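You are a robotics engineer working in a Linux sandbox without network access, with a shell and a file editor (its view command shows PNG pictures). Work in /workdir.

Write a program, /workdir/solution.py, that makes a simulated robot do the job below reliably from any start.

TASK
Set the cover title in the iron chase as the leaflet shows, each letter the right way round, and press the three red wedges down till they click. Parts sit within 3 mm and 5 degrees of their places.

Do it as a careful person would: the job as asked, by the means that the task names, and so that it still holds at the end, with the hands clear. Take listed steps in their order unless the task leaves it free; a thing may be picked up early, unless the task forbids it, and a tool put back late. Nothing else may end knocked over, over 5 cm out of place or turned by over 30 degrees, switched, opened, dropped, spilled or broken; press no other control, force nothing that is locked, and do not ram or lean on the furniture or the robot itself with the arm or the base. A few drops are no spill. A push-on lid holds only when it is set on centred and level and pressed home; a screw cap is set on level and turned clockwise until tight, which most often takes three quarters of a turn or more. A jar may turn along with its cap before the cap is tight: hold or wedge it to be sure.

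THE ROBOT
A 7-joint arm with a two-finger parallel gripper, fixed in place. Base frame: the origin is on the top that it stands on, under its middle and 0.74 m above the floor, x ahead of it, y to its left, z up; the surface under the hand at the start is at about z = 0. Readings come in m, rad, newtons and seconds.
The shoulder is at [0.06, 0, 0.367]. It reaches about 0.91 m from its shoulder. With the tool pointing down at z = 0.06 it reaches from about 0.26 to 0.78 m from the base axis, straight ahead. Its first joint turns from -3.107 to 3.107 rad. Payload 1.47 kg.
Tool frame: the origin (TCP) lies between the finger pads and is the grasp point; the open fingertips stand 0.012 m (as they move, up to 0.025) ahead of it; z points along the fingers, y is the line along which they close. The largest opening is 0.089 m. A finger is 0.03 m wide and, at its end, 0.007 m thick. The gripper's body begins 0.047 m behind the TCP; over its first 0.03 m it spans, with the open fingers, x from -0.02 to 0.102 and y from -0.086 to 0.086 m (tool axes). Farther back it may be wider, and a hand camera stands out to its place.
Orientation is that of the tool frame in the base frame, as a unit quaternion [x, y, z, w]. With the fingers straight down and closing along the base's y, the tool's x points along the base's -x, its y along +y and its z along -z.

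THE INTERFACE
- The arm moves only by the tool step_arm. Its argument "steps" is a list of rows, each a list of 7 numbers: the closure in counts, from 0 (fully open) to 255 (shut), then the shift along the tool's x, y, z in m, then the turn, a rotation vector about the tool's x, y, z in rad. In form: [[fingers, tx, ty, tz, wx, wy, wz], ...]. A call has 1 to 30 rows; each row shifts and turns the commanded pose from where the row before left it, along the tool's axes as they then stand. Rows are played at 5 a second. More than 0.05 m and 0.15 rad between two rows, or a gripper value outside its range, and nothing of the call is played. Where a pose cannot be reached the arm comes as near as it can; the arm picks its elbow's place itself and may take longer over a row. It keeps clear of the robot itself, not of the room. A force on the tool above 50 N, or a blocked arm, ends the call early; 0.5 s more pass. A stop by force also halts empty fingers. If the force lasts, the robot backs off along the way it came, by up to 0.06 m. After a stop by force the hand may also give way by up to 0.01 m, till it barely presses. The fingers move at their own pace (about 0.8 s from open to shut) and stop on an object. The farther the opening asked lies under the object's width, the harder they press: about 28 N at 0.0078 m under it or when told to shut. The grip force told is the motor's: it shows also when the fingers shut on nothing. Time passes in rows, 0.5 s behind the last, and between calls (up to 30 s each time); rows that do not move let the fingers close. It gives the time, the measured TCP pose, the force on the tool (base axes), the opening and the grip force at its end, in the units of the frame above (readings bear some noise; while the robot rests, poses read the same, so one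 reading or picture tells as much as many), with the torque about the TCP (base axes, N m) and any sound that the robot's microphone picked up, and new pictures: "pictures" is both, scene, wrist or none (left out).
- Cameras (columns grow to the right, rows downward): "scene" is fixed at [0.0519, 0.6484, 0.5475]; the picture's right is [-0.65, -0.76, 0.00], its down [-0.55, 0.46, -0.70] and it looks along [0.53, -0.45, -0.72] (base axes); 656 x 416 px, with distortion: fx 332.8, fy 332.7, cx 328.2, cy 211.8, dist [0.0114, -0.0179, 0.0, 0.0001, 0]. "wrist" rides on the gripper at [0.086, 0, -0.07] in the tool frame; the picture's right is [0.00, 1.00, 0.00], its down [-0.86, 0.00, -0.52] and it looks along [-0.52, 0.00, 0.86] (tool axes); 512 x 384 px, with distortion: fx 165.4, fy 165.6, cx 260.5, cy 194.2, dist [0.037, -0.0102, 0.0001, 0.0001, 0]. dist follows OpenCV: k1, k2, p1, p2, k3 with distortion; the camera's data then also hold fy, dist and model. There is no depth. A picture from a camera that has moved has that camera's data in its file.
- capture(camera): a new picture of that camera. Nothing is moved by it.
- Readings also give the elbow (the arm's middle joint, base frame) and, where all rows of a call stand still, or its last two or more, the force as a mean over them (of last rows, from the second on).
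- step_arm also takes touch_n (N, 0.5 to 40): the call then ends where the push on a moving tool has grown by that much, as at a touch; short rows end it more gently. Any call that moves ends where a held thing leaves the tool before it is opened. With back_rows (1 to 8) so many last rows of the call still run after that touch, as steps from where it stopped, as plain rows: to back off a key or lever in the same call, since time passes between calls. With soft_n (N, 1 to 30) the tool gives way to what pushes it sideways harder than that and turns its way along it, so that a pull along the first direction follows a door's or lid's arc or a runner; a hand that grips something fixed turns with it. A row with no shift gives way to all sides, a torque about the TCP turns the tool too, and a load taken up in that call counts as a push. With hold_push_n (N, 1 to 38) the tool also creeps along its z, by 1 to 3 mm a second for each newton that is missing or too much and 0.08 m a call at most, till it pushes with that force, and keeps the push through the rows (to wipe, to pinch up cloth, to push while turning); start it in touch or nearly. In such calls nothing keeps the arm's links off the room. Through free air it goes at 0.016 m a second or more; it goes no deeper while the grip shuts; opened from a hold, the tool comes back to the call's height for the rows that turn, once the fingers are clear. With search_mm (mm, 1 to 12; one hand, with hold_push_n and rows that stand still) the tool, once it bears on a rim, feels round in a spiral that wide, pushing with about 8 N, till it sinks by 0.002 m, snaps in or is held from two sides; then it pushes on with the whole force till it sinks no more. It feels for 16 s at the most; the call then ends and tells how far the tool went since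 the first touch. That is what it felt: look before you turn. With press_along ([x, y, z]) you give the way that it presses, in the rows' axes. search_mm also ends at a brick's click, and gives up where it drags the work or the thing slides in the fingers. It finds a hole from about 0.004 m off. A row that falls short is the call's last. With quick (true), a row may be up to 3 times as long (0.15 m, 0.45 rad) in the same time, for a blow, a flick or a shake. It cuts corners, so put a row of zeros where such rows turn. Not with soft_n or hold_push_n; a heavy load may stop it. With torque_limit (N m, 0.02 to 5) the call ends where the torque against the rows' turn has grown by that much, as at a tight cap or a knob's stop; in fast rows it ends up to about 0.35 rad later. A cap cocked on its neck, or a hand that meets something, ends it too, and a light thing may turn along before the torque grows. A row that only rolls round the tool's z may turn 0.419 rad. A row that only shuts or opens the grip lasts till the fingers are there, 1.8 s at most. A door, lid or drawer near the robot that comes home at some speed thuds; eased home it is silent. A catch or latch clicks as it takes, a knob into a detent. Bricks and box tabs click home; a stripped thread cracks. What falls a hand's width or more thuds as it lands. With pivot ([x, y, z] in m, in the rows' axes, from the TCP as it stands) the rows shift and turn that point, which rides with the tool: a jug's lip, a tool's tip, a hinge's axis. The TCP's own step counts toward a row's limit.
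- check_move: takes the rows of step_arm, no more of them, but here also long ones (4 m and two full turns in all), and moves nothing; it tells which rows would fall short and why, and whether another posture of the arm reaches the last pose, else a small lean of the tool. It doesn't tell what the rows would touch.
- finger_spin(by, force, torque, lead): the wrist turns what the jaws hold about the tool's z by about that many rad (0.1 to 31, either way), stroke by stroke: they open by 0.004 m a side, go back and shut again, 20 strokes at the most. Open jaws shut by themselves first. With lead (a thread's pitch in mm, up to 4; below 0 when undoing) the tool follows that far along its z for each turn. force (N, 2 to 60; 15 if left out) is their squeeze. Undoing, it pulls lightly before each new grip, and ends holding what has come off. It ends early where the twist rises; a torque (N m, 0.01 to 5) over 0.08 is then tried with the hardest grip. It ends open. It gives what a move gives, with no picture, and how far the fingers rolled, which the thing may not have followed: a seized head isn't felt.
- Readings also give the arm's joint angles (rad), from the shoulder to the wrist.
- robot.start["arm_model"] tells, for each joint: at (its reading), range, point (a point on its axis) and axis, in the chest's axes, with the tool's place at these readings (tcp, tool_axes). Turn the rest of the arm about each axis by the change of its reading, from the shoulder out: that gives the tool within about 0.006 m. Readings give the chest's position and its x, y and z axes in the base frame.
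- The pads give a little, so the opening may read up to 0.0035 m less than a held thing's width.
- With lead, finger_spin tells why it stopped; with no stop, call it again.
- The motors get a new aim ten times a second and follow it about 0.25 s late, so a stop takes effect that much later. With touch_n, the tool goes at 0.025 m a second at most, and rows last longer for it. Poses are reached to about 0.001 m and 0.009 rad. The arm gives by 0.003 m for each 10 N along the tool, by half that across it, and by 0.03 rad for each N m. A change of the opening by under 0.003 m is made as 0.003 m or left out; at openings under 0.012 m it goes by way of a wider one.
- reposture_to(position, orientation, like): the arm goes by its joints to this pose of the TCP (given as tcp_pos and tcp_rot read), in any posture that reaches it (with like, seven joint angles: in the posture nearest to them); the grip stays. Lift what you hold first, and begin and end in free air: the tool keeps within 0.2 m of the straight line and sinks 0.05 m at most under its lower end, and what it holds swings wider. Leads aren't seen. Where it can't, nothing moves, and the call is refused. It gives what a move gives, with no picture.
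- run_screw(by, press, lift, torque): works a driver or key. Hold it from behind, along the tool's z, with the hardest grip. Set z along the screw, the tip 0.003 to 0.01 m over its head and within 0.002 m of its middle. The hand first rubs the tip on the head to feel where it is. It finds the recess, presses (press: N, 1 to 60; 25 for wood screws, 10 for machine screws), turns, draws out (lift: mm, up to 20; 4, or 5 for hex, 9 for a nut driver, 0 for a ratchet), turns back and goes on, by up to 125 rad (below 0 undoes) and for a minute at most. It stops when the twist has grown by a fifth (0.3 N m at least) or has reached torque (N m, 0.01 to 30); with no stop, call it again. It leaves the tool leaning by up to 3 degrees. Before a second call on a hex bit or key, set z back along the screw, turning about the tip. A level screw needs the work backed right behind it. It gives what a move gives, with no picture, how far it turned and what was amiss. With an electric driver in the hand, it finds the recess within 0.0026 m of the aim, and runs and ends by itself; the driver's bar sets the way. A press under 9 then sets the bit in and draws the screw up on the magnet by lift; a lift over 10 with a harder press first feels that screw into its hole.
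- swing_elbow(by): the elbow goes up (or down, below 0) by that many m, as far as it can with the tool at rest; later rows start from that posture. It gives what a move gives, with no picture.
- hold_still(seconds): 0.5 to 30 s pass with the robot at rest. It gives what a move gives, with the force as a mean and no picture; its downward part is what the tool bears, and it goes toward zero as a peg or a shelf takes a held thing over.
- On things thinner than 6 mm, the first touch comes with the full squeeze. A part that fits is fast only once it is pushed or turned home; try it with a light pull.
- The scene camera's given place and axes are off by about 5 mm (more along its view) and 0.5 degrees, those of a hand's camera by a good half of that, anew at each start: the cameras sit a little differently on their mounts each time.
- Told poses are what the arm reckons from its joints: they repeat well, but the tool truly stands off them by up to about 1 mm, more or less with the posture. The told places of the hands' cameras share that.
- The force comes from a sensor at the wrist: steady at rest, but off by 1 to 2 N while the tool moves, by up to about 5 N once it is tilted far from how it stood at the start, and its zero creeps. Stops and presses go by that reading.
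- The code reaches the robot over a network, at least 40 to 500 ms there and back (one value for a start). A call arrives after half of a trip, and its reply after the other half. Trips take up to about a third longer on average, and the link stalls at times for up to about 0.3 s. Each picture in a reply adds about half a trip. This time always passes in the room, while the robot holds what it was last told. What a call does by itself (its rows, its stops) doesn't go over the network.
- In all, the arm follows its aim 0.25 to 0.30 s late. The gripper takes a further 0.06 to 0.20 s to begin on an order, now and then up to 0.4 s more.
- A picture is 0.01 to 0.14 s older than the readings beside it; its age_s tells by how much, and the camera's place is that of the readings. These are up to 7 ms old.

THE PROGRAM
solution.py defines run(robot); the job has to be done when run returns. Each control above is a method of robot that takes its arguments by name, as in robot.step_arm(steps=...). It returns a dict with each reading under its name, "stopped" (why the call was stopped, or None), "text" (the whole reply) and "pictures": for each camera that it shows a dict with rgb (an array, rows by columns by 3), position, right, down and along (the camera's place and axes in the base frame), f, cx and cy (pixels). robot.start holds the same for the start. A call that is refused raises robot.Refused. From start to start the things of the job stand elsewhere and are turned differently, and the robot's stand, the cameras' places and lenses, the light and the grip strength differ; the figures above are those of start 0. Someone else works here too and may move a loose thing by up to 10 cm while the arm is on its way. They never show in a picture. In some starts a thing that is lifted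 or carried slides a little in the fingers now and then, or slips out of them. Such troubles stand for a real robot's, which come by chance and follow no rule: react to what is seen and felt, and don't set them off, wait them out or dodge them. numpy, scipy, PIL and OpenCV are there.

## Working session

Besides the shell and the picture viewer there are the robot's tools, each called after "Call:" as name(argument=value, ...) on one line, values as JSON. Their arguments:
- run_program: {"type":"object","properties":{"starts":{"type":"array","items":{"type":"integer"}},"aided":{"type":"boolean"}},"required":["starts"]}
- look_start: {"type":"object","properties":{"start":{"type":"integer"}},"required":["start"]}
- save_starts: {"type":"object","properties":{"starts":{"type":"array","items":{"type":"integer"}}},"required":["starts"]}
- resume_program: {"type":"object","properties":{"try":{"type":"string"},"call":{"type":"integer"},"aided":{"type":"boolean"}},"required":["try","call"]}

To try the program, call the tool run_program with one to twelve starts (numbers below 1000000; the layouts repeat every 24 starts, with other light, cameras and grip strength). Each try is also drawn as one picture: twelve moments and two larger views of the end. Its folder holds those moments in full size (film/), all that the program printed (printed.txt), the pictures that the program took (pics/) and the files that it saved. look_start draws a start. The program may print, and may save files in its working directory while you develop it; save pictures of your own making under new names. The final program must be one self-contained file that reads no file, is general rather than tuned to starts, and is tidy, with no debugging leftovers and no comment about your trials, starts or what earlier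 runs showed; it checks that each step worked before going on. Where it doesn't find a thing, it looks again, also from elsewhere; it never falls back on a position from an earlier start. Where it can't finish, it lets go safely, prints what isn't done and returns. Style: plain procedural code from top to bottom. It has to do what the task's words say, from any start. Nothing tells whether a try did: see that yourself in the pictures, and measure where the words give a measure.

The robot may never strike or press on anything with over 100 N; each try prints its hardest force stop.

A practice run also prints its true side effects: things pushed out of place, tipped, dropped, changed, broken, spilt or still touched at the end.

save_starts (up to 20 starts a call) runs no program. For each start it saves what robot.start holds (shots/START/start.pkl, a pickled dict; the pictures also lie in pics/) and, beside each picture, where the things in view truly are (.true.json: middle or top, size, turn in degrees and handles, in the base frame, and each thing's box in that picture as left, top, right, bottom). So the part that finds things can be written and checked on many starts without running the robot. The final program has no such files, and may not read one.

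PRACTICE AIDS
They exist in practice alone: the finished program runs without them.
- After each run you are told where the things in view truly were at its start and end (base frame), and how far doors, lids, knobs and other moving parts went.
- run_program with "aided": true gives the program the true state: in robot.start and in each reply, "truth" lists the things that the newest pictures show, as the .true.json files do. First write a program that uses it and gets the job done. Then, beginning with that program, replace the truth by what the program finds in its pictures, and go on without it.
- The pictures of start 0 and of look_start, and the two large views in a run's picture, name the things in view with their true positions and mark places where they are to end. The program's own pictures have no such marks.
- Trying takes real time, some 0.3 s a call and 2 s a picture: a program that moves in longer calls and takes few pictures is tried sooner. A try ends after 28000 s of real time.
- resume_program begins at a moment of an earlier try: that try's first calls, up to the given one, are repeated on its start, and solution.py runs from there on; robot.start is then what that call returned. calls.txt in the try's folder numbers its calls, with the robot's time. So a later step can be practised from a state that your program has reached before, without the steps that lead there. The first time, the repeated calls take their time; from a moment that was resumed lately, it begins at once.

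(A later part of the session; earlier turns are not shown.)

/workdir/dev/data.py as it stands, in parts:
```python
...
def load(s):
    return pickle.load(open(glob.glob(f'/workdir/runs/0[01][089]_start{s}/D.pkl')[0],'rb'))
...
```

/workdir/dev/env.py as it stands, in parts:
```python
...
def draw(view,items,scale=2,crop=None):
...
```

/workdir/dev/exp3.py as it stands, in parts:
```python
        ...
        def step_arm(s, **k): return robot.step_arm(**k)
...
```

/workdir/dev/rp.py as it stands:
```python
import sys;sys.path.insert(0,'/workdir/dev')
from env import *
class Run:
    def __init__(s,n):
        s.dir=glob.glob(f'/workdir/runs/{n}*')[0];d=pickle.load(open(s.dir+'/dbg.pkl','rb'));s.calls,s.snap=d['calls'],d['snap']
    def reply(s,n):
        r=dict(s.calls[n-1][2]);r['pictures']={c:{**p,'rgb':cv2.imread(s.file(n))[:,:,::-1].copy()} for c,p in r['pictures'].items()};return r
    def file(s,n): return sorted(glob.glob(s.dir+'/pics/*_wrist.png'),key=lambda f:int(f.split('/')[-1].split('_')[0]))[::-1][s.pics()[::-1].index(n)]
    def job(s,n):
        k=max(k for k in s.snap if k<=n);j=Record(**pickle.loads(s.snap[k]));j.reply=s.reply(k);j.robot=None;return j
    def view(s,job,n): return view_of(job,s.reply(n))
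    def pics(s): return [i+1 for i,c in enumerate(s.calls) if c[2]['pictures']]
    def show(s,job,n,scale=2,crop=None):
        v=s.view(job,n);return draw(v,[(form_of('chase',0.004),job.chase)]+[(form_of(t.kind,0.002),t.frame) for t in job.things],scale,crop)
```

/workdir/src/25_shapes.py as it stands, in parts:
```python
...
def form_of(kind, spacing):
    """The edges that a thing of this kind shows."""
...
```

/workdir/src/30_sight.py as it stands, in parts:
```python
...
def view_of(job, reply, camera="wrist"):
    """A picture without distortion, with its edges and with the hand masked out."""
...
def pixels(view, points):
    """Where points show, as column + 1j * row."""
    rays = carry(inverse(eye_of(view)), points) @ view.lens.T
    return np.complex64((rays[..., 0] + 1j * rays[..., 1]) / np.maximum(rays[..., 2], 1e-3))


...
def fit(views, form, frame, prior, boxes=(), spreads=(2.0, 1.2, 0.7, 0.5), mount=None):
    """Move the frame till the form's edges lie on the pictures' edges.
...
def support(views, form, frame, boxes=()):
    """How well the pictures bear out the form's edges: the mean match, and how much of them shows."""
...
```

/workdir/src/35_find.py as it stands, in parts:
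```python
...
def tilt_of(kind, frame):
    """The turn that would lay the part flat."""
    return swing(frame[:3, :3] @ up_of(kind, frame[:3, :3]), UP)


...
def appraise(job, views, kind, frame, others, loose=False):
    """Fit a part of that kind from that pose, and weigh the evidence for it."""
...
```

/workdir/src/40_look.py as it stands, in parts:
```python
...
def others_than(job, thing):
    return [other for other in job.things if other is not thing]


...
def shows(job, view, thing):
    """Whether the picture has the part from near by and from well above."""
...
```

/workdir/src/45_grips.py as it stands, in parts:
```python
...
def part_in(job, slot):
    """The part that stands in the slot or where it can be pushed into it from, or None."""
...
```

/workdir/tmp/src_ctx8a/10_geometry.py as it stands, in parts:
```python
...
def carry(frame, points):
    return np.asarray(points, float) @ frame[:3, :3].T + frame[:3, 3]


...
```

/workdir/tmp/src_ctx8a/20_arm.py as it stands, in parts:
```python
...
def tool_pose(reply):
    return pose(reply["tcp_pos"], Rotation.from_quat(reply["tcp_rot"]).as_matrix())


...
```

```bash
cd /workdir; for r in runs/031_*; do echo "== $r"; grep -E "TROUBLE|REFUSED|found \[|UNSEEN|OUT|drag|survey_again" $r/log.txt | cut -c1-170; tail -1 $r/log.txt | cut -c1-400; done
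```

```text
== runs/031_start195
 702 1485.8 END lo[ 0.1 -0.1  0.0] N[0.2 0.1 0.0] E[-0.2  0.0  0.3] D[-0.1 -0.1  0.1] R[ 0.3 -0.0  0.2] A[0.4 0.1 0.3] G[ 0.8 -0.1  0.7] th[0.2 0.2 0.1] *[-0.1  0.1  0.2] Y[0.5 0.1 0.7] R[0.2 0.1 1.2] A[0.1 0.1 0.3] I[ 0.3 -0.1  0.5] D[ 0.3 -0.1  0.2] *[ 0.9 -0.2  0.4] lo[ 0.0 -0.2  0.3] si[0.1 0.8 0.2] sh[-0.3 -0.6  0.2] sh[ 0.4 -0.6  0.3] lo[0.6 0.1 0.6] [True, True, True]
== runs/031_start197
 581 1418.5   form NUNSEEN *[-2.1  0.4  1.4] (17)
 694 1666.1 END lo[0.0 0.1 0.1] N[0.2 0.3 0.2] E[-0.3  0.2  0.3] D[-0.2  0.2  0.4] R[0.2 0.2 0.4] A[0.4 0.3 0.3] G[0.6 0.2 0.5] th[-0.0  0.2  0.1] *[-0.2 -0.0  0.4] Y[ 0.1 -0.0  0.0] R[-0.0  0.1  1.0] A[-0.1  0.1  0.1] I[0.0 0.1 0.3] D[0.2 0.1 0.4] *[0.8 0.1 0.2] lo[-0.1  0.0  0.2] si[-0.3  0.9  0.4] sh[-0.4 -0.6  0.6] sh[ 0.4 -0.7  0.8] lo[0.7 0.2 0.2] [True, True, True]
== runs/031_start205
  73  186.8      TROUBLE in check_hold : the long bar is not in the grip as it should be
  82  207.0   scan for ['long bar', 'long bar'] found [long bar [220.5 -11.9  14.8] m0.75 r0.00]
 161  405.3   form lo[ 1.7 -0.0  0.1] NUNSEEN (3)
 189  472.9   form NUNSEEN (4)
 234  587.0   form NUNSEEN EUNSEEN DUNSEEN (5)
 256  645.5   form N[-0.8 -1.3  0.0] DUNSEEN (6)
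 300  758.0   form NUNSEEN EUNSEEN DUNSEEN RUNSEEN (7)
 352  882.0    TROUBLE in travel : the held thing left the tool; the commanded pose is now the measured one
 359  894.7   scan for ['Y'] found [Y [320.3 376.9  17.9] m0.68 r0.88]
 390  974.1       ! REFUSED reposture_to it found no way there; nothing moved from [1.64, 1.04, 0.01, 1.2, -0.6, 1.09, -1.03] like [1.3, 0.9, -0.05, 1.69, -1.39, 1.01, 2.
 613 1537.2       ! REFUSED reposture_to it found no way there; nothing moved from [-0.27, 0.14, 0.01, 2.67, 0.93, 0.23, 0.02] like [0.78, 0.5, -0.04, 2.17, -1.64, 0.57, 
 685 1699.9 END lo[-0.2  0.3  0.0] N[-0.4  0.2  0.0] E[-0.8  0.2  0.3] D[-0.3  0.3  0.3] R[-0.2  0.3  0.1] A[-0.1  0.4  0.3] G[0.4 0.3 0.3] th[-0.0  0.2  0.0] *[-0.4  0.1  0.0] Y[0.0 0.1 0.1] R[-0.2  0.2  0.1] A[-0.4  0.2  0.0] I[-0.3  0.1  0.3] D[-0.0  0.2  0.2] *[0.7 0.1 0.3] lo[-0.2  0.0  0.0] si[-0.7  0.3  0.3] sh[-0.8 -0.6  0.5] sh[-0.1 -0.4  1.4] lo[0.4 0.3 0.1] [True, True, True]
== runs/031_start207
  78  210.8    TROUBLE in pick : there is no way to grip the long bar
 547 1423.2   form NUNSEEN *[-2.0  0.3  1.4] (17)
 634 1626.3 END lo[0.1 0.1 0.1] N[0.2 0.2 0.8] E[-0.1  0.2  0.3] D[-0.1  0.2  1.1] R[0.3 0.2 0.5] A[0.4 0.3 0.4] G[0.8 0.2 0.4] th[-0.1  0.1  0.1] *[-0.4  0.1  0.1] Y[0.3 0.1 0.8] R[0.1 0.2 0.8] A[-0.1  0.3  0.4] I[0.2 0.1 0.9] D[-0.1  0.2  0.1] *[0.7 0.2 0.1] lo[-0.3  0.1  0.1] si[-0.1  0.7  0.1] sh[-0.5 -0.5  0.2] sh[ 0.2 -0.5  0.2] lo[0.6 0.2 0.2] [True, True, True]
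== runs/031_start208
 676 1540.3   form NUNSEEN E[-1.6  0.4  0.4] *[-2.5  0.4  0.9] (19)
 710 1604.2 END lo[0.1 0.2 0.0] N[0.3 0.4 0.5] E[-0.1  0.4  1.0] D[-0.4  0.3  0.9] R[0.1 0.3 0.1] A[0.1 0.4 0.1] G[0.5 0.2 0.1] th[0.1 0.2 0.1] *[-0.1  0.4  0.8] Y[0.2 0.3 0.7] R[0.0 0.3 0.9] A[-0.0  0.4  0.2] I[0.3 0.2 1.2] D[-0.3  0.4  0.1] *[0.6 0.2 0.4] lo[-0.2  0.4  0.1] si[-0.3  0.8  0.1] sh[-0.1 -0.3  0.3] sh[ 0.3 -0.4  0.1] lo[0.4 0.1 0.1] [True, True, True]
== runs/031_start209
 339  751.9    TROUBLE in travel : the held thing left the tool; the commanded pose is now the measured one
 346  767.0   scan for ['Y'] found [Y [ 352.4 -155.0   17.6] m0.63 r0.47]
 773 1681.9 END lo[0.2 0.1 0.1] N[0.4 0.2 0.7] E[-0.0  0.1  0.4] D[-0.1  0.1  0.9] R[0.4 0.1 0.0] A[0.4 0.1 0.4] G[0.5 0.0 1.3] th[-0.1  0.1  0.0] *[0.0 0.2 0.7] Y[0.4 0.1 0.4] R[0.1 0.1 0.1] A[0.3 0.2 0.4] I[0.4 0.1 0.4] D[0.0 0.1 0.4] *[0.7 0.1 0.2] lo[0.0 0.2 0.2] si[-0.5  0.4  0.2] sh[-0.2 -0.6  0.1] sh[ 0.4 -0.5  0.0] lo[ 0.5 -0.1  0.2] [True, True, True]
== runs/031_start212
 190  419.3   scan for ['R', 'R'] found [R [257.4 557.7  17.4] m0.60 r0.72]
 245  546.8    TROUBLE in refresh : the thin strip is not where it was
 252  557.2   scan for ['thin strip'] found [thin strip [276.4 494.4  10.1] up[0.0 1.0 0.0] m0.86 r0.00]
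 261  574.7     TROUBLE in travel : the held thing left the tool; the commanded pose is now the measured one
 268  588.2   scan for ['thin strip'] found [thin strip [374.4 453.6  10.0] up[0.0 1.0 0.0] m0.86 r0.00]
 309  673.7    TROUBLE in travel : the held thing left the tool; the commanded pose is now the measured one
 316  686.3   scan for ['thin strip'] found [thin strip [378.3 458.0  15.2] m0.85 r0.00]
 653 1404.5 END lo[ 0.0 -0.1  0.0] N[0.1 0.1 0.1] E[-0.4  0.0  0.3] D[-0.3 -0.1  0.8] R[ 0.0 -0.0  0.2] A[0.2 0.1 0.2] G[ 0.5 -0.0  0.1] th[-0.1  0.2  0.1] *[0.0 0.1 0.1] Y[0.1 0.1 0.1] R[-0.2  0.2  0.1] A[-0.2  0.3  0.2] I[0.0 0.2 0.2] D[-0.0  0.2  0.3] *[0.6 0.2 0.4] lo[-0.1  0.2  0.2] si[-0.4  0.9  0.4] sh[-0.4 -0.5  0.1] sh[ 0.2 -0.6  0.2] lo[0.5 0.3 0.6] [True, True, True]
== runs/031_start214
 291  704.9  survey_again
 323  759.5   scan for ['Y'] found [Y [ 69.4 563.8  11.7] m0.70 r0.64]
 637 1508.8   form NUNSEEN *[-2.8  0.3  0.7] si[-1.8  0.7  0.0] sh[-1.6 -1.3  0.2] (19)
 674 1581.3 END lo[0.2 0.1 0.1] N[0.4 0.3 0.4] E[0.0 0.2 0.1] D[0.1 0.2 0.1] R[0.3 0.0 0.0] A[0.4 0.1 0.1] G[ 0.7 -0.1  0.2] th[-0.0 -0.0  0.1] *[-0.3  0.2  0.4] Y[0.2 0.1 0.2] R[-0.1  0.0  0.7] A[0.0 0.1 0.1] I[0.3 0.0 0.2] D[ 0.3 -0.1  0.4] *[ 0.7 -0.1  0.3] lo[0.0 0.1 0.2] si[-0.5  0.3  0.0] sh[-0.4 -0.4  0.0] sh[ 0.4 -0.5  0.5] lo[0.5 0.0 0.7] [True, True, True]
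```

```bash
cd /workdir; sed -n '/advance <thin strip>/,/advance <\*>/p' runs/031_start212/log.txt | grep -v "step_arm stopped in row.*force on the tool" | cut -c1-170 | head -90
```

```text
 210  463.3 advance <thin strip>
 210  463.3  inspect [thin strip [508.2 -45.4   4.3] up[-0.0  1.0  0.0] m0.86 r0.00]
 212  466.9   refresh [ 0.5  1.3 -0.6] [ 7.4 -0.1 -1.7]
 212  466.9  stage [thin strip [507.7 -44.8   5.6] up[-0.0  1.0 -0.1] m0.86 r0.00] <thin strip>
 215  474.4    refresh [-0.7 -0.8  0.3] [-0.7  0.1  1.6]
 217  478.6    refresh [-0.1 -0.3  0.1] [-0.7  0.0  0.1]
 220  484.1    refresh [ 0.0 -0.1  0.1] [-0.6 -0.0 -0.0]
 223  492.3    took: opening 17.6 width 18.0 q [-0.1  0.5  0.0  2.2 -0.0  0.6 -1.4]
 223  492.3   put_down
 226  498.2    in hand [0.1 0.0 0.4] [0.0 0.2 0.3]
 227  503.1    lowered: off [-0.4 -0.1  0.6] [0.3 0.1 0.1] q [ 1.0  0.8  0.0  1.8 -0.0  0.6 -0.4]
 229  507.0 advance <thin strip>
 229  507.0  inspect [thin strip [350.4 486.0  10.0] up[0.0 1.0 0.0] m0.86 r0.00]
 231  510.0   refresh [-0.8 -0.0  0.1] [-0.0  0.3 -0.0]
 231  510.0  stage [thin strip [350.4 485.2  10.0] up[-0.0  1.0  0.0] m0.86 r0.00] <thin strip>
 234  518.1    refresh [-0.0  0.0 -0.1] [-0.0  0.1  0.0]
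 237  525.7    took: opening 18.0 width 18.0 q [ 1.0  0.5  0.1  2.2  1.8  0.2 -2.2]
 237  525.7   put_down
 240  532.8    in hand [-0.4  0.3  0.9] [ 0.3 -0.0 -0.3]
 241  538.5    lowered: off [-0.4 -0.0 -0.5] [ 0.1  0.1 -0.1] q [ 1.4  0.7 -0.0  1.9 -1.3  1.1 -0.6]
 243  542.6 advance <thin strip>
 243  542.6  inspect [thin strip [350.4 485.9  70.3] up[-1.0  0.0 -0.0] m0.86 r0.00]
 245  546.8    forget [thin strip [350.4 485.9  70.3] up[-1.0  0.0 -0.0] m0.86 r0.00]
 245  546.8    TROUBLE in refresh : the thin strip is not where it was
 245  546.8 recover
 245  546.8  free_hand
 246  546.8     . hold_still [0.91, 0.57, -0.0, 1.59, 0.01, 0.98, -2.13]
 246  548.1  look_round
 252  557.2   scan for ['thin strip'] found [thin strip [276.4 494.4  10.1] up[0.0 1.0 0.0] m0.86 r0.00]
 252  557.2 advance <thin strip>
 252  557.2  inspect [thin strip [276.4 494.4  10.1] up[0.0 1.0 0.0] m0.86 r0.00]
 254  560.1   refresh [-0.5 -0.1 -0.2] [ 0.0 -0.2 -0.0]
 254  560.1  stage [thin strip [275.9 494.6  10.0] up[-0.0  1.0 -0.0] m0.86 r0.00] <thin strip>
 257  564.8    refresh [ 0.7 -0.0 -0.1] [ 0.0  0.1 -0.0]
 260  572.5    took: opening 18.0 width 18.0 q [0.9 0.8 0.0 1.6 0.5 1.0 0.7]
 260  572.5   put_down
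 261  572.5       ! reposture_to the held thing left the tool; the commanded pose is now the measured one  [ 0.3 -0.4 -0.1]
 261  574.7     TROUBLE in travel : the held thing left the tool; the commanded pose is now the measured one
 261  574.7 recover
 261  574.7  free_hand
 262  574.7     . hold_still [1.18, 0.48, 0.0, 1.91, -0.36, 0.78, 1.62]
 262  575.8   forget [thin strip [315.7 488.9 133.5] up[0.7 0.7 0.0] m0.86 r0.00]
 262  575.8  look_round
 268  588.2   scan for ['thin strip'] found [thin strip [374.4 453.6  10.0] up[0.0 1.0 0.0] m0.86 r0.00]
 268  588.2 advance <thin strip>
 268  588.2  inspect [thin strip [374.4 453.6  10.0] up[0.0 1.0 0.0] m0.86 r0.00]
 270  591.1   refresh [ 0.3 -0.0  0.1] [ 0.0 -0.0 -0.0]
 270  591.1  stage [thin strip [374.6 453.4  10.0] up[-0.0  1.0  0.0] m0.86 r0.00] <thin strip>
 273  596.6    refresh [-0.3 -0.0 -0.0] [-0.0  0.0  0.0]
 276  604.2    took: opening 18.0 width 18.0 q [ 1.2  0.6 -0.0  2.0 -0.9  0.7  2.2]
 276  604.2   put_down
 281  611.1    in hand [ 0.2 -0.5  0.9] [-0.1  0.5 -0.3]
 282  616.8    lowered: off [ 0.1 -0.1 -0.2] [-0.2 -0.3 -0.1] q [0.6 0.8 0.0 1.6 1.0 1.3 0.7]
 284  620.9 advance <thin strip>
 284  620.9  inspect [thin strip [350.7 485.3  70.3] up[-1.0  0.0  0.0] m0.86 r0.00]
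 287  625.8   refresh [ 0.0  0.3 -0.3] [ 0.2  0.0 -0.0]
 287  625.8  stage [thin strip [351.2 485.2  70.3] up[-1.0 -0.0 -0.0] m0.86 r0.00] <thin strip>
 290  632.7    refresh [-0.0 -0.2  0.1] [-1.6 -0.0 -0.0]
 293  640.8    took: opening 8.0 width 8.0 q [1.0 1.2 0.1 0.6 0.0 1.9 0.1]
 293  640.8   put_down
 296  646.4    in hand [-0.8 -0.5 -0.3] [-0.1  0.2 -0.7]
 297  651.5    lowered: off [-0.6 -0.1 -0.3] [ 0.0 -0.3 -0.1] q [ 1.5  1.1 -0.1  1.6 -1.2  1.1  2.6]
 299  655.4 advance <thin strip>
 299  655.4  inspect [thin strip [395.4 501.0  15.0] up[-0.0 -0.0 -1.0] m0.86 r0.00]
 302  660.1   refresh [ 1.0 -0.3  0.0] [0.0 0.0 0.6]
 302  660.1  set_in [thin strip [396.5 501.1  15.0] up[ 0.0 -0.0 -1.0] m0.86 r0.00] <thin strip>
 305  663.9    refresh [-0.1 -0.0 -0.0] [ 0.0 -0.0 -0.0]
 308  671.8    took: opening 8.0 width 8.0 q [ 1.0  0.8 -0.0  1.6  0.0  0.7  1.2]
 309  671.8      ! reposture_to the held thing left the tool; the commanded pose is now the measured one  [ 0.0 -0.7  0.0]
 309  673.7    TROUBLE in travel : the held thing left the tool; the commanded pose is now the measured one
 309  673.7 recover
 309  673.7  free_hand
 310  673.7     . hold_still [0.96, 0.61, 0.0, 1.96, -0.01, 0.57, 0.58]
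 310  674.8   forget [thin strip [368.3 440.1  61.0] m0.86 r0.00]
 310  674.8  look_round
 316  686.3   scan for ['thin strip'] found [thin strip [378.3 458.0  15.2] m0.85 r0.00]
 316  686.3 advance <thin strip>
 316  686.3  inspect [thin strip [378.3 458.0  15.2] m0.85 r0.00]
 318  689.1   refresh [-0.2  0.2 -0.2] [-0.0 -0.0 -0.0]
 318  689.1  set_in [thin strip [378.1 458.2  15.0] m0.85 r0.00] <thin strip>
 321  693.3    refresh [0.2 0.0 0.0] [0.0 0.0 0.0]
 324  701.2    took: opening 8.0 width 8.0 q [ 1.0  0.7  0.0  1.9 -0.0  0.6  0.8]
 326  704.5   in hand [-0.5  0.1  0.0] [0.2 0.0 0.4]
 326  704.5   chase [-0.1  0.1  0.0] [ 0.0  0.0 -0.1] match 0.74
 327  709.1   lowered: off [0.2 0.6 0.1] [ 0.2  0.3 -0.3] q [ 0.9  0.4  0.0  2.5 -0.0  0.2 -0.6]
 331  715.2  push [thin strip [291.5 305.9  18.0] m0.85 r0.00] <thin strip>
 336  730.8    pushed to [2.0 0.3 0.0] force [ 0.0 -1.0  0.3]
 338  733.5    chase [ 0.1  0.3 -0.0] [-0.0  0.0  0.0] match 0.82
 338  733.5   form lo[1.5 0.5 0.0] (8)
 338  733.5    -> miss [0.7 0.5 0.0] 0.0 deg things 23
```

```bash
cd /workdir; export OMP_NUM_THREADS=1 OPENBLAS_NUM_THREADS=1; cat > tmp/f4.py <<'E'
import sys;sys.path.insert(0,'/workdir/dev')
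from rp import *
ims=[]
for name,n in [('031_start205',161),('031_start205',234),('031_start205',300),('031_start197',581),('031_start208',676),('031_start214',637)]:
    R=Run(name);k=min(k for k in list(R.snap)+[10**6] if k>=n);job=R.job(k if k<10**6 else n)
    v=R.view(job,n)
    for s in job.slots:
        t=part_in(job,s)
        if t and t.kind in 'NEDR' and shows(job,v,t):
            a=appraise(job,[v],t.kind,t.frame,others_than(job,t));print(name,n,t.kind,'match %.2f read %.2f off %.2f'%(a.match,a.read,a.off_colour),a.real)
    im=cv2.imread(R.file(n));p=pixels(v,(job.chase@job.slots[2].place)[:3,3][None])[0]
    im=cv2.getRectSubPix(im,(170,130),(float(p.real),float(p.imag)))
    ims.append(cv2.resize(im,None,fx=2.5,fy=2.5,interpolation=cv2.INTER_CUBIC))
cv2.imwrite('tmp/a.png',np.vstack([np.hstack(ims[i:i+3]) for i in range(0,len(ims),3)]))
E
python tmp/f4.py
```

```text
031_start205 161 N match 0.43 read 0.66 off 0.00 False
031_start205 161 E match 0.51 read 0.78 off 0.00 True
031_start205 234 N match 0.41 read 0.67 off 0.00 False
031_start205 234 E match 0.45 read 0.69 off 0.00 False
031_start205 234 D match 0.46 read 0.69 off 0.00 True
031_start205 234 R match 0.47 read 0.64 off 0.00 True
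031_start205 300 N match 0.39 read 0.73 off 0.00 False
031_start205 300 E match 0.44 read 0.74 off 0.00 False
031_start205 300 D match 0.44 read 0.73 off 0.00 False
031_start205 300 R match 0.45 read 0.65 off 0.00 False
031_start197 581 N match 0.60 read 0.46 off 0.00 True
031_start197 581 E match 0.58 read 0.64 off 0.00 True
031_start197 581 D match 0.63 read 0.70 off 0.00 True
031_start197 581 R match 0.61 read 0.72 off 0.00 True
031_start197 581 R match 0.70 read 0.77 off 0.00 True
031_start197 581 D match 0.67 read 0.89 off 0.00 True
031_start208 676 N match 0.63 read 0.43 off 0.00 True
031_start208 676 E match 0.61 read 0.58 off 0.00 True
031_start208 676 D match 0.65 read 0.64 off 0.00 True
031_start208 676 R match 0.70 read 0.74 off 0.00 True
031_start208 676 R match 0.71 read 0.73 off 0.00 True
031_start208 676 D match 0.74 read 0.79 off 0.00 True
031_start214 637 N match 0.58 read 0.48 off 0.00 True
031_start214 637 E match 0.55 read 0.64 off 0.00 True
031_start214 637 D match 0.60 read 0.67 off 0.00 True
031_start214 637 R match 0.62 read 0.68 off 0.00 True
031_start214 637 R match 0.75 read 0.74 off 0.00 True
031_start214 637 D match 0.71 read 0.81 off 0.00 True
```

View /workdir/tmp/a.png

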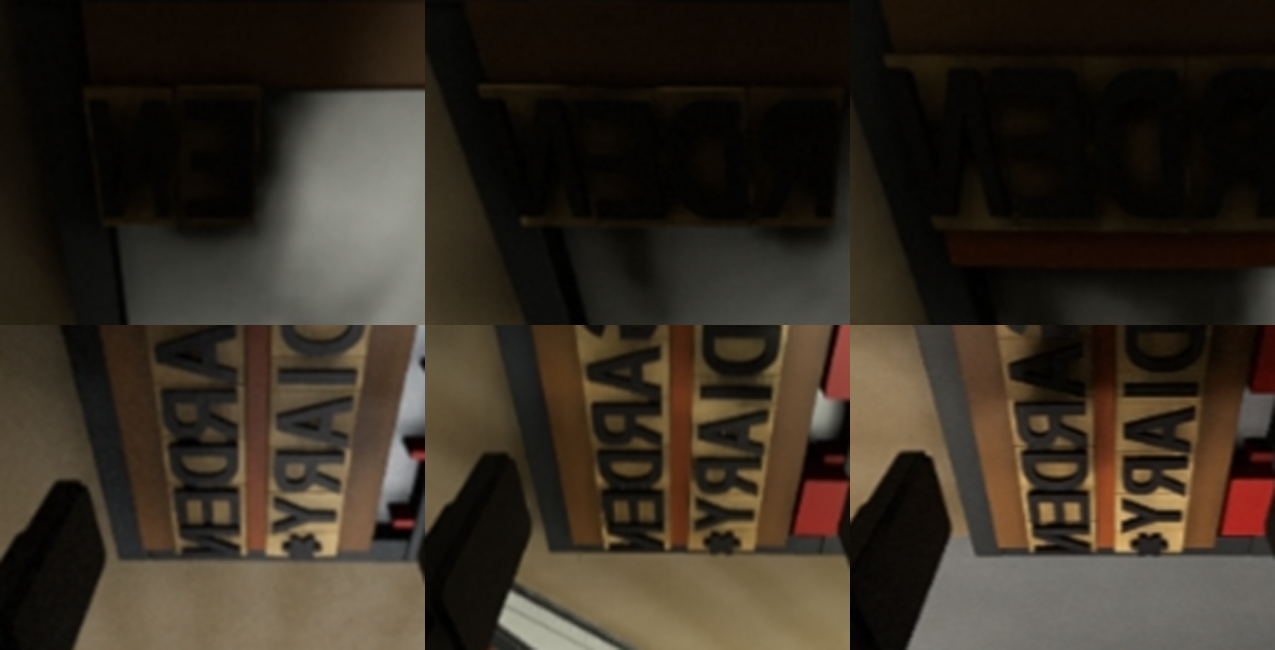

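```bash
cd /workdir; sed -n '236,247p' runs/031_start212/calls.txt | cut -c1-200; cat > solution.py <<'E'
import numpy as np, cv2
def run(robot):
    print(robot.start['tcp_pos'], robot.start['opening'])
    for i in range(3):
        r = robot.capture(camera='scene')
        robot.hold_still(seconds=0.5)
    r = robot.capture(camera='wrist')
E
python - <<'E'
import sys;sys.path.insert(0,'/workdir/dev')
from rp import *
R=Run('031_start212')
for n in range(239,246):
    c=R.calls[n-1];print(n,c[0],len(c[1].get('steps',[])),'%.1f'%c[2]['time_s'],np.round(np.array(c[2]['tcp_pos'])*1e3,1),np.round(c[2]['opening']*1e3,1),np.array(c[2]['contact_force']),c[2]['stopped'])
E
```

```text
236 523.5 s step_arm
237 525.7 s step_arm
238 530.1 s reposture_to
239 532.0 s reposture_to
240 532.8 s step_arm
241 538.5 s step_arm
242 540.0 s step_arm
243 542.6 s step_arm
244 545.1 s reposture_to
245 546.8 s step_arm
246 548.1 s hold_still
247 549.2 s reposture_to
239 reposture_to 0 532.0 [322.3 489.1 187.1] 18.0 [ 0.6  0.3 -0.8] None
240 step_arm 1 532.8 [322.2 488.6 186.6] 18.0 [ 0.4  0.  -0.7] None
241 step_arm 24 538.5 [321.4 488.4 127.5] 18.0 [ 0.5 -0.2  0.4] stopped in row 24: the force on the tool changed by as much as was asked; the commanded pose now lies on the row's line, as far along as the tool got
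242 step_arm 2 540.0 [321.4 488.4 127.4] 32.8 [ 0.5 -0.1 -0.3] None
243 step_arm 10 542.6 [320.2 487.3 186.5] 32.8 [ 0.3  0.  -0.7] None
244 reposture_to 0 545.1 [434.2 476.3 214.6] 32.8 [-0.2 -0.4 -0.9] None
245 step_arm 2 546.8 [435.1 476.3 214.6] 88.8 [-0.2 -0.5  0. ] None
```

Call:
resume_program(try="031_start212", call=243)

```text
start 212: the program ran to its end; ended at 547 s after 7 calls; force stops 0; side effects: none; picture: runs/032_start212/film.png
truly, at the start (base frame, m): iron chase middle [0.3, 0.29, 0.014], turned -90.0 degrees; letter n block middle [0.156, 0.626, 0.018], turned 69.0 degrees; letter e block middle [0.168, 0.327, 0.018], turned 18.0 degrees; letter d block middle [0.412, 0.456, 0.018], turned -175.0 degrees; letter r block middle [0.344, 0.511, 0.018], turned -12.0 degrees; letter a block middle [0.459, 0.291, 0.018], turned -69.0 degrees; letter g block middle [0.33, 0.629, 0.018], turned -173.0 degrees; flower block middle [0.431, 0.203, 0.018], turned -116.0 degrees; letter y block middle [0.415, 0.597, 0.018], turned 62.0 degrees; letter r block middle [0.278, 0.471, 0.018], turned 62.0 degrees; letter a block middle [0.145, 0.438, 0.015], turned 121.0 degrees; letter i block middle [0.43, 0.403, 0.018], turned 127.0 degrees; letter d block middle [0.139, 0.526, 0.012], turned -5.0 degrees; flower block middle [0.197, 0.443, 0.018], turned -111.0 degrees; long bar middle [0.386, -0.024, 0.015], turned 172.0 degrees; long bar middle [0.31, 0.07, 0.015], turned -92.0 degrees
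truly, at the end (base frame, m): iron chase middle [0.3, 0.29, 0.014], turned -90.0 degrees; letter n block middle [0.329, 0.362, 0.021], turned 90.0 degrees; letter e block middle [0.329, 0.342, 0.021], turned -90.0 degrees; letter d block middle [0.329, 0.321, 0.021], turned -90.0 degrees; letter r block middle [0.258, 0.558, 0.018], turned -15.0 degrees; letter a block middle [0.329, 0.277, 0.021], turned -90.0 degrees; letter g block middle [0.329, 0.254, 0.021], turned -90.0 degrees; flower block middle [0.431, 0.203, 0.018], turned -116.0 degrees; letter y block middle [0.415, 0.597, 0.018], turned 62.0 degrees; letter r block middle [0.329, 0.3, 0.021], turned -90.0 degrees; letter i block middle [0.43, 0.403, 0.018], turned 127.0 degrees; long bar middle [0.386, -0.024, 0.015], turned 172.0 degrees; long bar middle [0.351, 0.306, 0.018], turned -90.0 degrees; thin strip middle [0.276, 0.494, 0.01], turned -7.0 degrees; side bar middle [0.384, 0.031, 0.015], turned 8.0 degrees; short wedge middle [0.404, -0.112, 0.016], turned -93.0 degrees
[0.3204, 0.487, 0.1865] 0.0328
```

```bash
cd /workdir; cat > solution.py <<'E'
import numpy as np, cv2
def show(r, what):
    t=[t for t in r.get('truth',[]) if 'strip' in t['name']]
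    print(what, round(r['time_s'],1), r['tcp_pos'], r['opening'], r['contact_force'], r['wrist_torque'], [(x['centre'],x['yaw'],x.get('tilt')) for x in t])
def run(robot):
    show(robot.start,'start')
    c=255*(1-0.032/0.089)
    r=robot.step_arm(steps=[[c,0,0,0,0,0,0]]*2,pictures='wrist'); show(r,'open')
    for i in range(3):
        r=robot.step_arm(steps=[[c,0,0,0,0,0,0]],pictures='wrist'); show(r,'wait')
E
```

```text
(no output)
```

Call:
resume_program(try="031_start212", call=241, aided=true)

```text
start 212: the program ran to its end; ended at 543 s after 4 calls; force stops 0; side effects: none; picture: runs/033_start212/film.png
truly, at the start (base frame, m): iron chase middle [0.3, 0.29, 0.014], turned -90.0 degrees; letter n block middle [0.156, 0.626, 0.018], turned 69.0 degrees; letter e block middle [0.168, 0.327, 0.018], turned 18.0 degrees; letter d block middle [0.412, 0.456, 0.018], turned -175.0 degrees; letter r block middle [0.344, 0.511, 0.018], turned -12.0 degrees; letter a block middle [0.459, 0.291, 0.018], turned -69.0 degrees; letter g block middle [0.33, 0.629, 0.018], turned -173.0 degrees; flower block middle [0.431, 0.203, 0.018], turned -116.0 degrees; letter y block middle [0.415, 0.597, 0.018], turned 62.0 degrees; letter r block middle [0.278, 0.471, 0.018], turned 62.0 degrees; letter a block middle [0.145, 0.438, 0.015], turned 121.0 degrees; letter i block middle [0.43, 0.403, 0.018], turned 127.0 degrees; letter d block middle [0.139, 0.526, 0.012], turned -5.0 degrees; flower block middle [0.197, 0.443, 0.018], turned -111.0 degrees; long bar middle [0.386, -0.024, 0.015], turned 172.0 degrees; long bar middle [0.31, 0.07, 0.015], turned -92.0 degrees
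truly, at the end (base frame, m): iron chase middle [0.3, 0.29, 0.014], turned -90.0 degrees; letter n block middle [0.329, 0.362, 0.021], turned 90.0 degrees; letter e block middle [0.329, 0.342, 0.021], turned -90.0 degrees; letter d block middle [0.329, 0.321, 0.021], turned -90.0 degrees; letter a block middle [0.329, 0.277, 0.021], turned -90.0 degrees; letter g block middle [0.329, 0.254, 0.021], turned -90.0 degrees; flower block middle [0.431, 0.203, 0.018], turned -116.0 degrees; letter y block middle [0.415, 0.597, 0.018], turned 62.0 degrees; letter r block middle [0.329, 0.3, 0.021], turned -90.0 degrees; letter a block middle [0.144, 0.438, 0.015], turned 121.0 degrees; letter i block middle [0.43, 0.403, 0.018], turned 127.0 degrees; long bar middle [0.386, -0.024, 0.015], turned 172.0 degrees; long bar middle [0.351, 0.306, 0.018], turned -90.0 degrees; thin strip middle [0.276, 0.494, 0.01], turned -7.0 degrees; side bar middle [0.384, 0.031, 0.015], turned 8.0 degrees; short wedge middle [0.404, -0.112, 0.016], turned -93.0 degrees
start 538.5 [0.3214, 0.4883, 0.1275] 0.018 [0.5, -0.2, 0.4] [-0.02, -0.06, -0.01] []
open 540.0 [0.3214, 0.4883, 0.1274] 0.032 [0.5, -0.1, -0.3] [0.0, 0.01, -0.01] []
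wait 540.9 [0.3214, 0.4883, 0.1274] 0.032 [0.4, -0.2, -0.2] [0.0, 0.01, -0.01] []
wait 541.8 [0.3214, 0.4883, 0.1274] 0.032 [0.5, -0.4, -0.2] [0.02, 0.03, 0.02] []
wait 542.7 [0.3214, 0.4883, 0.1274] 0.032 [0.8, -0.2, -0.2] [0.01, 0.05, -0.01] []
```

```bash
cd /workdir; ls runs/033_start212/pics runs/033_start212/film; python - <<'E'
import cv2,glob,numpy as np
fs=sorted(glob.glob('runs/033_start212/pics/*wrist.png'))[-5:]
ims=[cv2.resize(cv2.imread(f)[120:384,130:390],None,fx=1.2,fy=1.2) for f in fs]
print(fs)
cv2.imwrite('tmp/a.png',np.hstack(ims))
E
```

```text
runs/033_start212/film:
00_0s.png
01_23s.png
02_47s.png
03_92s.png
04_123s.png
05_159s.png
06_201s.png
07_256s.png
08_316s.png
09_374s.png
10_463s.png
11_543s.png

runs/033_start212/pics:
283_wrist.json
283_wrist.png
284_wrist.json
284_wrist.png
285_wrist.json
285_wrist.png
287_wrist.json
287_wrist.png
['runs/033_start212/pics/283_wrist.png', 'runs/033_start212/pics/284_wrist.png', 'runs/033_start212/pics/285_wrist.png', 'runs/033_start212/pics/287_wrist.png']
```

View /workdir/tmp/a.png

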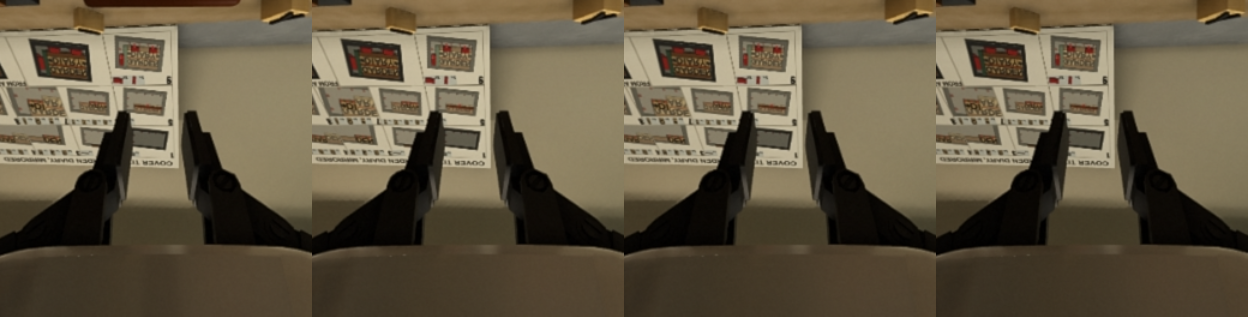

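```bash
cd /workdir; cat > solution.py <<'E'
import numpy as np, cv2, pickle
R=[]
def show(r, what):
    R.append(r)
    print(what, round(r['time_s'],1), r['tcp_pos'], r['opening'], r['contact_force'], r['wrist_torque'])
def run(robot):
    r=robot.step_arm(steps=[[255,0,0,0,0,0,0]],pictures='both'); show(r,'held')
    c=255*(1-0.021/0.089)
    for i in range(3):
        r=robot.step_arm(steps=[[c,0,0,0,0,0,0]],pictures='both'); show(r,'open')
    pickle.dump(R,open('R.pkl','wb'))
E
```

```text
(no output)
```

Call:
resume_program(try="031_start212", call=241)

```text
start 212: the program ran to its end; ended at 543 s after 4 calls; force stops 0; side effects: none; picture: runs/034_start212/film.png
truly, at the start (base frame, m): iron chase middle [0.3, 0.29, 0.014], turned -90.0 degrees; letter n block middle [0.156, 0.626, 0.018], turned 69.0 degrees; letter e block middle [0.168, 0.327, 0.018], turned 18.0 degrees; letter d block middle [0.412, 0.456, 0.018], turned -175.0 degrees; letter r block middle [0.344, 0.511, 0.018], turned -12.0 degrees; letter a block middle [0.459, 0.291, 0.018], turned -69.0 degrees; letter g block middle [0.33, 0.629, 0.018], turned -173.0 degrees; flower block middle [0.431, 0.203, 0.018], turned -116.0 degrees; letter y block middle [0.415, 0.597, 0.018], turned 62.0 degrees; letter r block middle [0.278, 0.471, 0.018], turned 62.0 degrees; letter a block middle [0.145, 0.438, 0.015], turned 121.0 degrees; letter i block middle [0.43, 0.403, 0.018], turned 127.0 degrees; letter d block middle [0.139, 0.526, 0.012], turned -5.0 degrees; flower block middle [0.197, 0.443, 0.018], turned -111.0 degrees; long bar middle [0.386, -0.024, 0.015], turned 172.0 degrees; long bar middle [0.31, 0.07, 0.015], turned -92.0 degrees
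truly, at the end (base frame, m): iron chase middle [0.3, 0.29, 0.014], turned -90.0 degrees; letter n block middle [0.329, 0.362, 0.021], turned 90.0 degrees; letter e block middle [0.329, 0.342, 0.021], turned -90.0 degrees; letter d block middle [0.329, 0.321, 0.021], turned -90.0 degrees; letter r block middle [0.258, 0.558, 0.018], turned -15.0 degrees; letter a block middle [0.329, 0.277, 0.021], turned -90.0 degrees; letter g block middle [0.329, 0.254, 0.021], turned -90.0 degrees; flower block middle [0.431, 0.203, 0.018], turned -116.0 degrees; letter y block middle [0.415, 0.597, 0.018], turned 62.0 degrees; letter r block middle [0.329, 0.3, 0.021], turned -90.0 degrees; letter a block middle [0.144, 0.438, 0.015], turned 121.0 degrees; letter i block middle [0.43, 0.403, 0.018], turned 127.0 degrees; long bar middle [0.386, -0.024, 0.015], turned 172.0 degrees; long bar middle [0.351, 0.306, 0.018], turned -90.0 degrees; thin strip middle [0.349, 0.486, 0.07], turned 2.0 degrees; side bar middle [0.384, 0.031, 0.015], turned 8.0 degrees
held 539.4 [0.3213, 0.4883, 0.1275] 0.018 [0.7, -0.5, 0.2] [-0.01, -0.03, 0.0]
open 540.9 [0.3213, 0.4883, 0.1274] 0.0208 [0.5, -0.1, -0.3] [0.0, 0.02, -0.02]
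open 541.9 [0.3213, 0.4883, 0.1274] 0.0208 [0.9, -0.1, -0.3] [-0.01, 0.04, -0.03]
open 542.8 [0.3213, 0.4883, 0.1274] 0.0208 [0.5, -0.4, -0.2] [0.02, 0.04, 0.02]
```

```bash
cd /workdir; cat > solution.py <<'E'
import numpy as np, cv2, pickle
def show(r, what):
    print(what, round(r['time_s'],1), r['tcp_pos'], r['opening'], r['contact_force'], r['wrist_torque'])
def run(robot):
    c=255*(1-0.021/0.089)
    r=robot.step_arm(steps=[[c,0,0,0,0,0,0]]*2); show(r,'open')
    c=255*(1-0.032/0.089)
    r=robot.step_arm(steps=[[c,0,0,0,0,0,0]]*2); show(r,'open')
    robot.hold_still(seconds=1)
E
```

```text
(no output)
```

Call:
resume_program(try="031_start212", call=241)

```text
start 212: the program ran to its end; ended at 543 s after 3 calls; force stops 0; side effects: none; picture: runs/035_start212/film.png
truly, at the start (base frame, m): iron chase middle [0.3, 0.29, 0.014], turned -90.0 degrees; letter n block middle [0.156, 0.626, 0.018], turned 69.0 degrees; letter e block middle [0.168, 0.327, 0.018], turned 18.0 degrees; letter d block middle [0.412, 0.456, 0.018], turned -175.0 degrees; letter r block middle [0.344, 0.511, 0.018], turned -12.0 degrees; letter a block middle [0.459, 0.291, 0.018], turned -69.0 degrees; letter g block middle [0.33, 0.629, 0.018], turned -173.0 degrees; flower block middle [0.431, 0.203, 0.018], turned -116.0 degrees; letter y block middle [0.415, 0.597, 0.018], turned 62.0 degrees; letter r block middle [0.278, 0.471, 0.018], turned 62.0 degrees; letter a block middle [0.145, 0.438, 0.015], turned 121.0 degrees; letter i block middle [0.43, 0.403, 0.018], turned 127.0 degrees; letter d block middle [0.139, 0.526, 0.012], turned -5.0 degrees; flower block middle [0.197, 0.443, 0.018], turned -111.0 degrees; long bar middle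 [0.386, -0.024, 0.015], turned 172.0 degrees; long bar middle [0.31, 0.07, 0.015], turned -92.0 degrees
truly, at the end (base frame, m): iron chase middle [0.3, 0.29, 0.014], turned -90.0 degrees; letter n block middle [0.329, 0.362, 0.021], turned 90.0 degrees; letter e block middle [0.329, 0.342, 0.021], turned -90.0 degrees; letter d block middle [0.329, 0.321, 0.021], turned -90.0 degrees; letter a block middle [0.329, 0.277, 0.021], turned -90.0 degrees; letter g block middle [0.329, 0.254, 0.021], turned -90.0 degrees; flower block middle [0.431, 0.203, 0.018], turned -116.0 degrees; letter y block middle [0.415, 0.597, 0.018], turned 62.0 degrees; letter r block middle [0.329, 0.3, 0.021], turned -90.0 degrees; letter a block middle [0.144, 0.438, 0.015], turned 121.0 degrees; letter i block middle [0.43, 0.403, 0.018], turned 127.0 degrees; long bar middle [0.386, -0.024, 0.015], turned 172.0 degrees; long bar middle [0.351, 0.306, 0.018], turned -90.0 degrees; thin strip middle [0.276, 0.494, 0.01], turned -7.0 degrees; side bar middle [0.384, 0.031, 0.015], turned 8.0 degrees; short wedge middle [0.404, -0.112, 0.016], turned -93.0 degrees
open 539.6 [0.3214, 0.4883, 0.1273] 0.0208 [0.4, -0.2, -0.4] [0.01, 0.0, 0.0]
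open 541.0 [0.3214, 0.4883, 0.1273] 0.032 [0.3, -0.2, -0.3] [0.01, 0.0, 0.0]
```

```bash
cd /workdir; cat > solution.py <<'E'
import numpy as np
from scipy.spatial.transform import Rotation
def run(robot):
    R=Rotation.from_quat(robot.start['tcp_rot']).as_matrix(); up=R[2]
    def go(c, dz, n, rest=0, spin=0.0, **k):
        return robot.step_arm(steps=[[c,*(up*dz/n).tolist(),0,spin/n,0]]*n+[[c,0,0,0,0,0,0]]*rest, **k)
    op=255*(1-0.032/0.089)
    for i,(wait,spin) in enumerate([(1,0),(1,0.01),(1,-0.02),(1,0.02),(1,-0.01),(0,0),(0,0.01),(0,-0.02),(0,0.02),(0,-0.01)]):
        if i:
            go(255,0,1,1); go(255,0.006,2,1,spin)
            r=go(255,-0.012,15,touch_n=3.5)
        else: r=robot.start
        if wait: r=go(255,0,wait)
        f=r['contact_force']
        go(op,0,2)
        r=go(op,0,1,pictures='scene')
        t=[(x['centre'],x.get('tilt')) for x in r['truth'] if 'strip' in x['name']]
        print(i,wait,spin,f,r['tcp_pos'],t)
        if t and t[0][0][2]<0.05: break
E
```

```text
(no output)
```

Call:
resume_program(try="031_start212", call=241, aided=true)

```text
start 212: the program ran to its end; ended at 542 s after 3 calls; force stops 0; side effects: none; picture: runs/036_start212/film.png
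truly, at the start (base frame, m): iron chase middle [0.3, 0.29, 0.014], turned -90.0 degrees; letter n block middle [0.156, 0.626, 0.018], turned 69.0 degrees; letter e block middle [0.168, 0.327, 0.018], turned 18.0 degrees; letter d block middle [0.412, 0.456, 0.018], turned -175.0 degrees; letter r block middle [0.344, 0.511, 0.018], turned -12.0 degrees; letter a block middle [0.459, 0.291, 0.018], turned -69.0 degrees; letter g block middle [0.33, 0.629, 0.018], turned -173.0 degrees; flower block middle [0.431, 0.203, 0.018], turned -116.0 degrees; letter y block middle [0.415, 0.597, 0.018], turned 62.0 degrees; letter r block middle [0.278, 0.471, 0.018], turned 62.0 degrees; letter a block middle [0.145, 0.438, 0.015], turned 121.0 degrees; letter i block middle [0.43, 0.403, 0.018], turned 127.0 degrees; letter d block middle [0.139, 0.526, 0.012], turned -5.0 degrees; flower block middle [0.197, 0.443, 0.018], turned -111.0 degrees; long bar middle [0.386, -0.024, 0.015], turned 172.0 degrees; long bar middle [0.31, 0.07, 0.015], turned -92.0 degrees
truly, at the end (base frame, m): iron chase middle [0.3, 0.29, 0.014], turned -90.0 degrees; letter n block middle [0.329, 0.362, 0.021], turned 90.0 degrees; letter e block middle [0.329, 0.342, 0.021], turned -90.0 degrees; letter d block middle [0.329, 0.321, 0.021], turned -90.0 degrees; letter a block middle [0.329, 0.277, 0.021], turned -90.0 degrees; letter g block middle [0.329, 0.254, 0.021], turned -90.0 degrees; flower block middle [0.431, 0.203, 0.018], turned -116.0 degrees; letter y block middle [0.415, 0.597, 0.018], turned 62.0 degrees; letter r block middle [0.329, 0.3, 0.021], turned -90.0 degrees; letter a block middle [0.144, 0.438, 0.015], turned 121.0 degrees; letter i block middle [0.43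, 0.403, 0.018], turned 127.0 degrees; long bar middle [0.386, -0.024, 0.015], turned 172.0 degrees; long bar middle [0.351, 0.306, 0.018], turned -90.0 degrees; thin strip middle [0.276, 0.494, 0.01], turned -7.0 degrees; side bar middle [0.384, 0.031, 0.015], turned 8.0 degrees; short wedge middle [0.404, -0.112, 0.016], turned -93.0 degrees
0 1 0 [0.7, -0.5, 0.2] [0.3213, 0.4883, 0.1274] [([0.276, 0.494, 0.01], 90)]
```

```bash
cd /workdir; export OMP_NUM_THREADS=1 OPENBLAS_NUM_THREADS=1; cat > tmp/f5.py <<'E'
import sys;sys.path.insert(0,'/workdir/dev')
from rp import *
R=Run('031_start212');job=R.job(243)
t=[t for t in job.things if t.kind=='thin strip'][0]
rs=pickle.load(open('runs/034_start212/R.pkl','rb'))
ims=[]
form=form_of('thin strip',0.002)
for r in rs:
    v=view_of(job,r);tool=tool_pose(r)
    f=fit([v],form,t.frame,lambda fr:(np.r_[0,0,0.0703-fr[2,3],0,0,0],np.diag([1e3,1e3,1e8,1,1,1])),spreads=(2,1.5,1,0.7,0.5))
    ends=carry(f,[(0.0643,0,0),(-0.0643,0,0)])
    print(ends*1e3,np.degrees(tilt_of('thin strip',f)),support([v],form,f))
    ims.append(draw(v,[(form_of('thin strip',0.008),f)],2)[:,330:730])
v=R.view(job,240);ims.append(draw(v,[],2)[:,330:730])
cv2.imwrite('tmp/a.png',np.hstack([ims[4],ims[0],ims[1]]))
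E
python tmp/f5.py
```

```text
[[348.83 485.57   6.03]
 [352.48 485.76 134.58]] [ 0.08 -1.63  0.  ] (np.float32(0.86246574), np.float32(203.24347))
[[349.01 485.87   6.02]
 [352.43 486.13 134.58]] [ 0.12 -1.52  0.  ] (np.float32(0.86368024), np.float32(161.90091))
[[348.99 485.85   6.02]
 [351.5  486.22 134.59]] [ 0.16 -1.12  0.  ] (np.float32(0.86334157), np.float32(161.17265))
[[348.94 485.86   6.02]
 [351.51 486.21 134.59]] [ 0.16 -1.15  0.  ] (np.float32(0.86589396), np.float32(161.19464))
```

View /workdir/tmp/a.png

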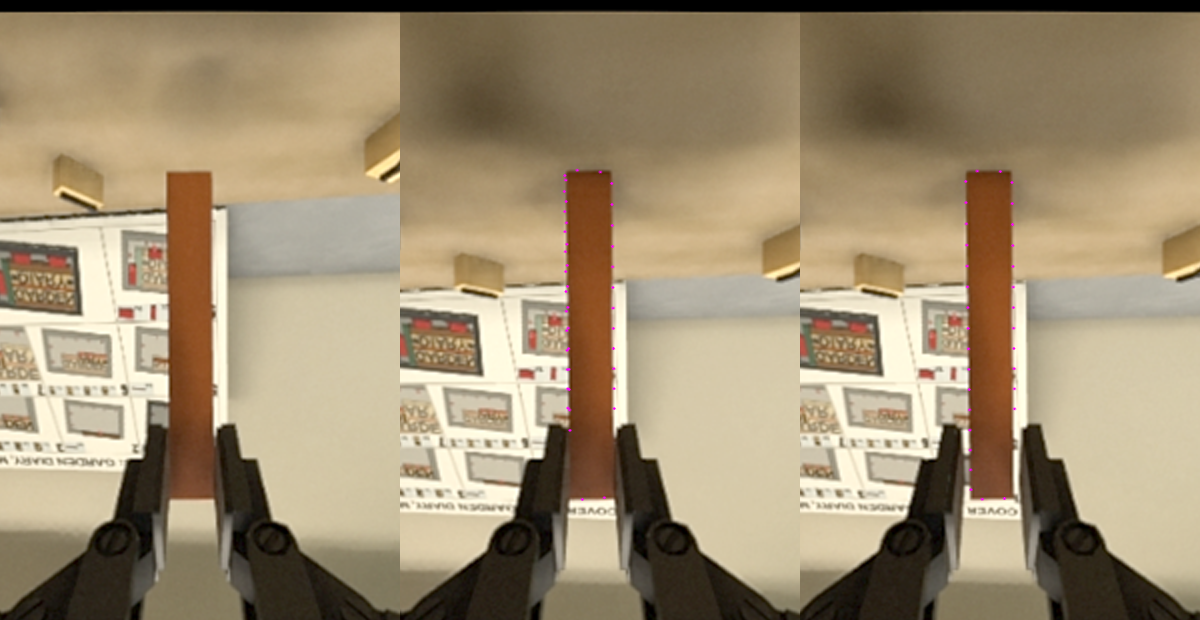

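```bash
cd /workdir; cat > solution.py <<'E'
import numpy as np
from scipy.spatial.transform import Rotation
def run(robot):
    R=Rotation.from_quat(robot.start['tcp_rot']).as_matrix(); up=R[2]
    def go(c, dz, n, rest=0, spin=0.0, **k):
        return robot.step_arm(steps=[[c,*(up*dz/n).tolist(),0,spin/n,0]]*n+[[c,0,0,0,0,0,0]]*rest, **k)
    cl=lambda w:255*(1-w/0.089)
    for i,(ease,spin) in enumerate([(0.0,0),(0.0,0.005),(0.0,-0.01),(0.0003,0.01),(0.0006,-0.005),(-0.0003,0),(-0.0006,0.005),(0.001,-0.01),(0.003,0.005),(0.014,0)]):
        if i:
            go(255,0,1,1); go(255,0.006,2,1,spin)
            r=go(255,-0.012,15,touch_n=3.5)
        else: r=robot.start
        w=r['opening']
        r=go(cl(w+ease),0,2); f=(r['opening'],r['grip_force'])
        go(cl(w+0.004),0,2)
        go(cl(0.032),0,2)
        r=go(cl(0.032),0,1,pictures='scene')
        t=[(x['centre'],x.get('tilt')) for x in r['truth'] if 'strip' in x['name']]
        print(i,ease,spin,w,f,t)
        if t and t[0][0][2]<0.05: break
E
```

```text
(no output)
```

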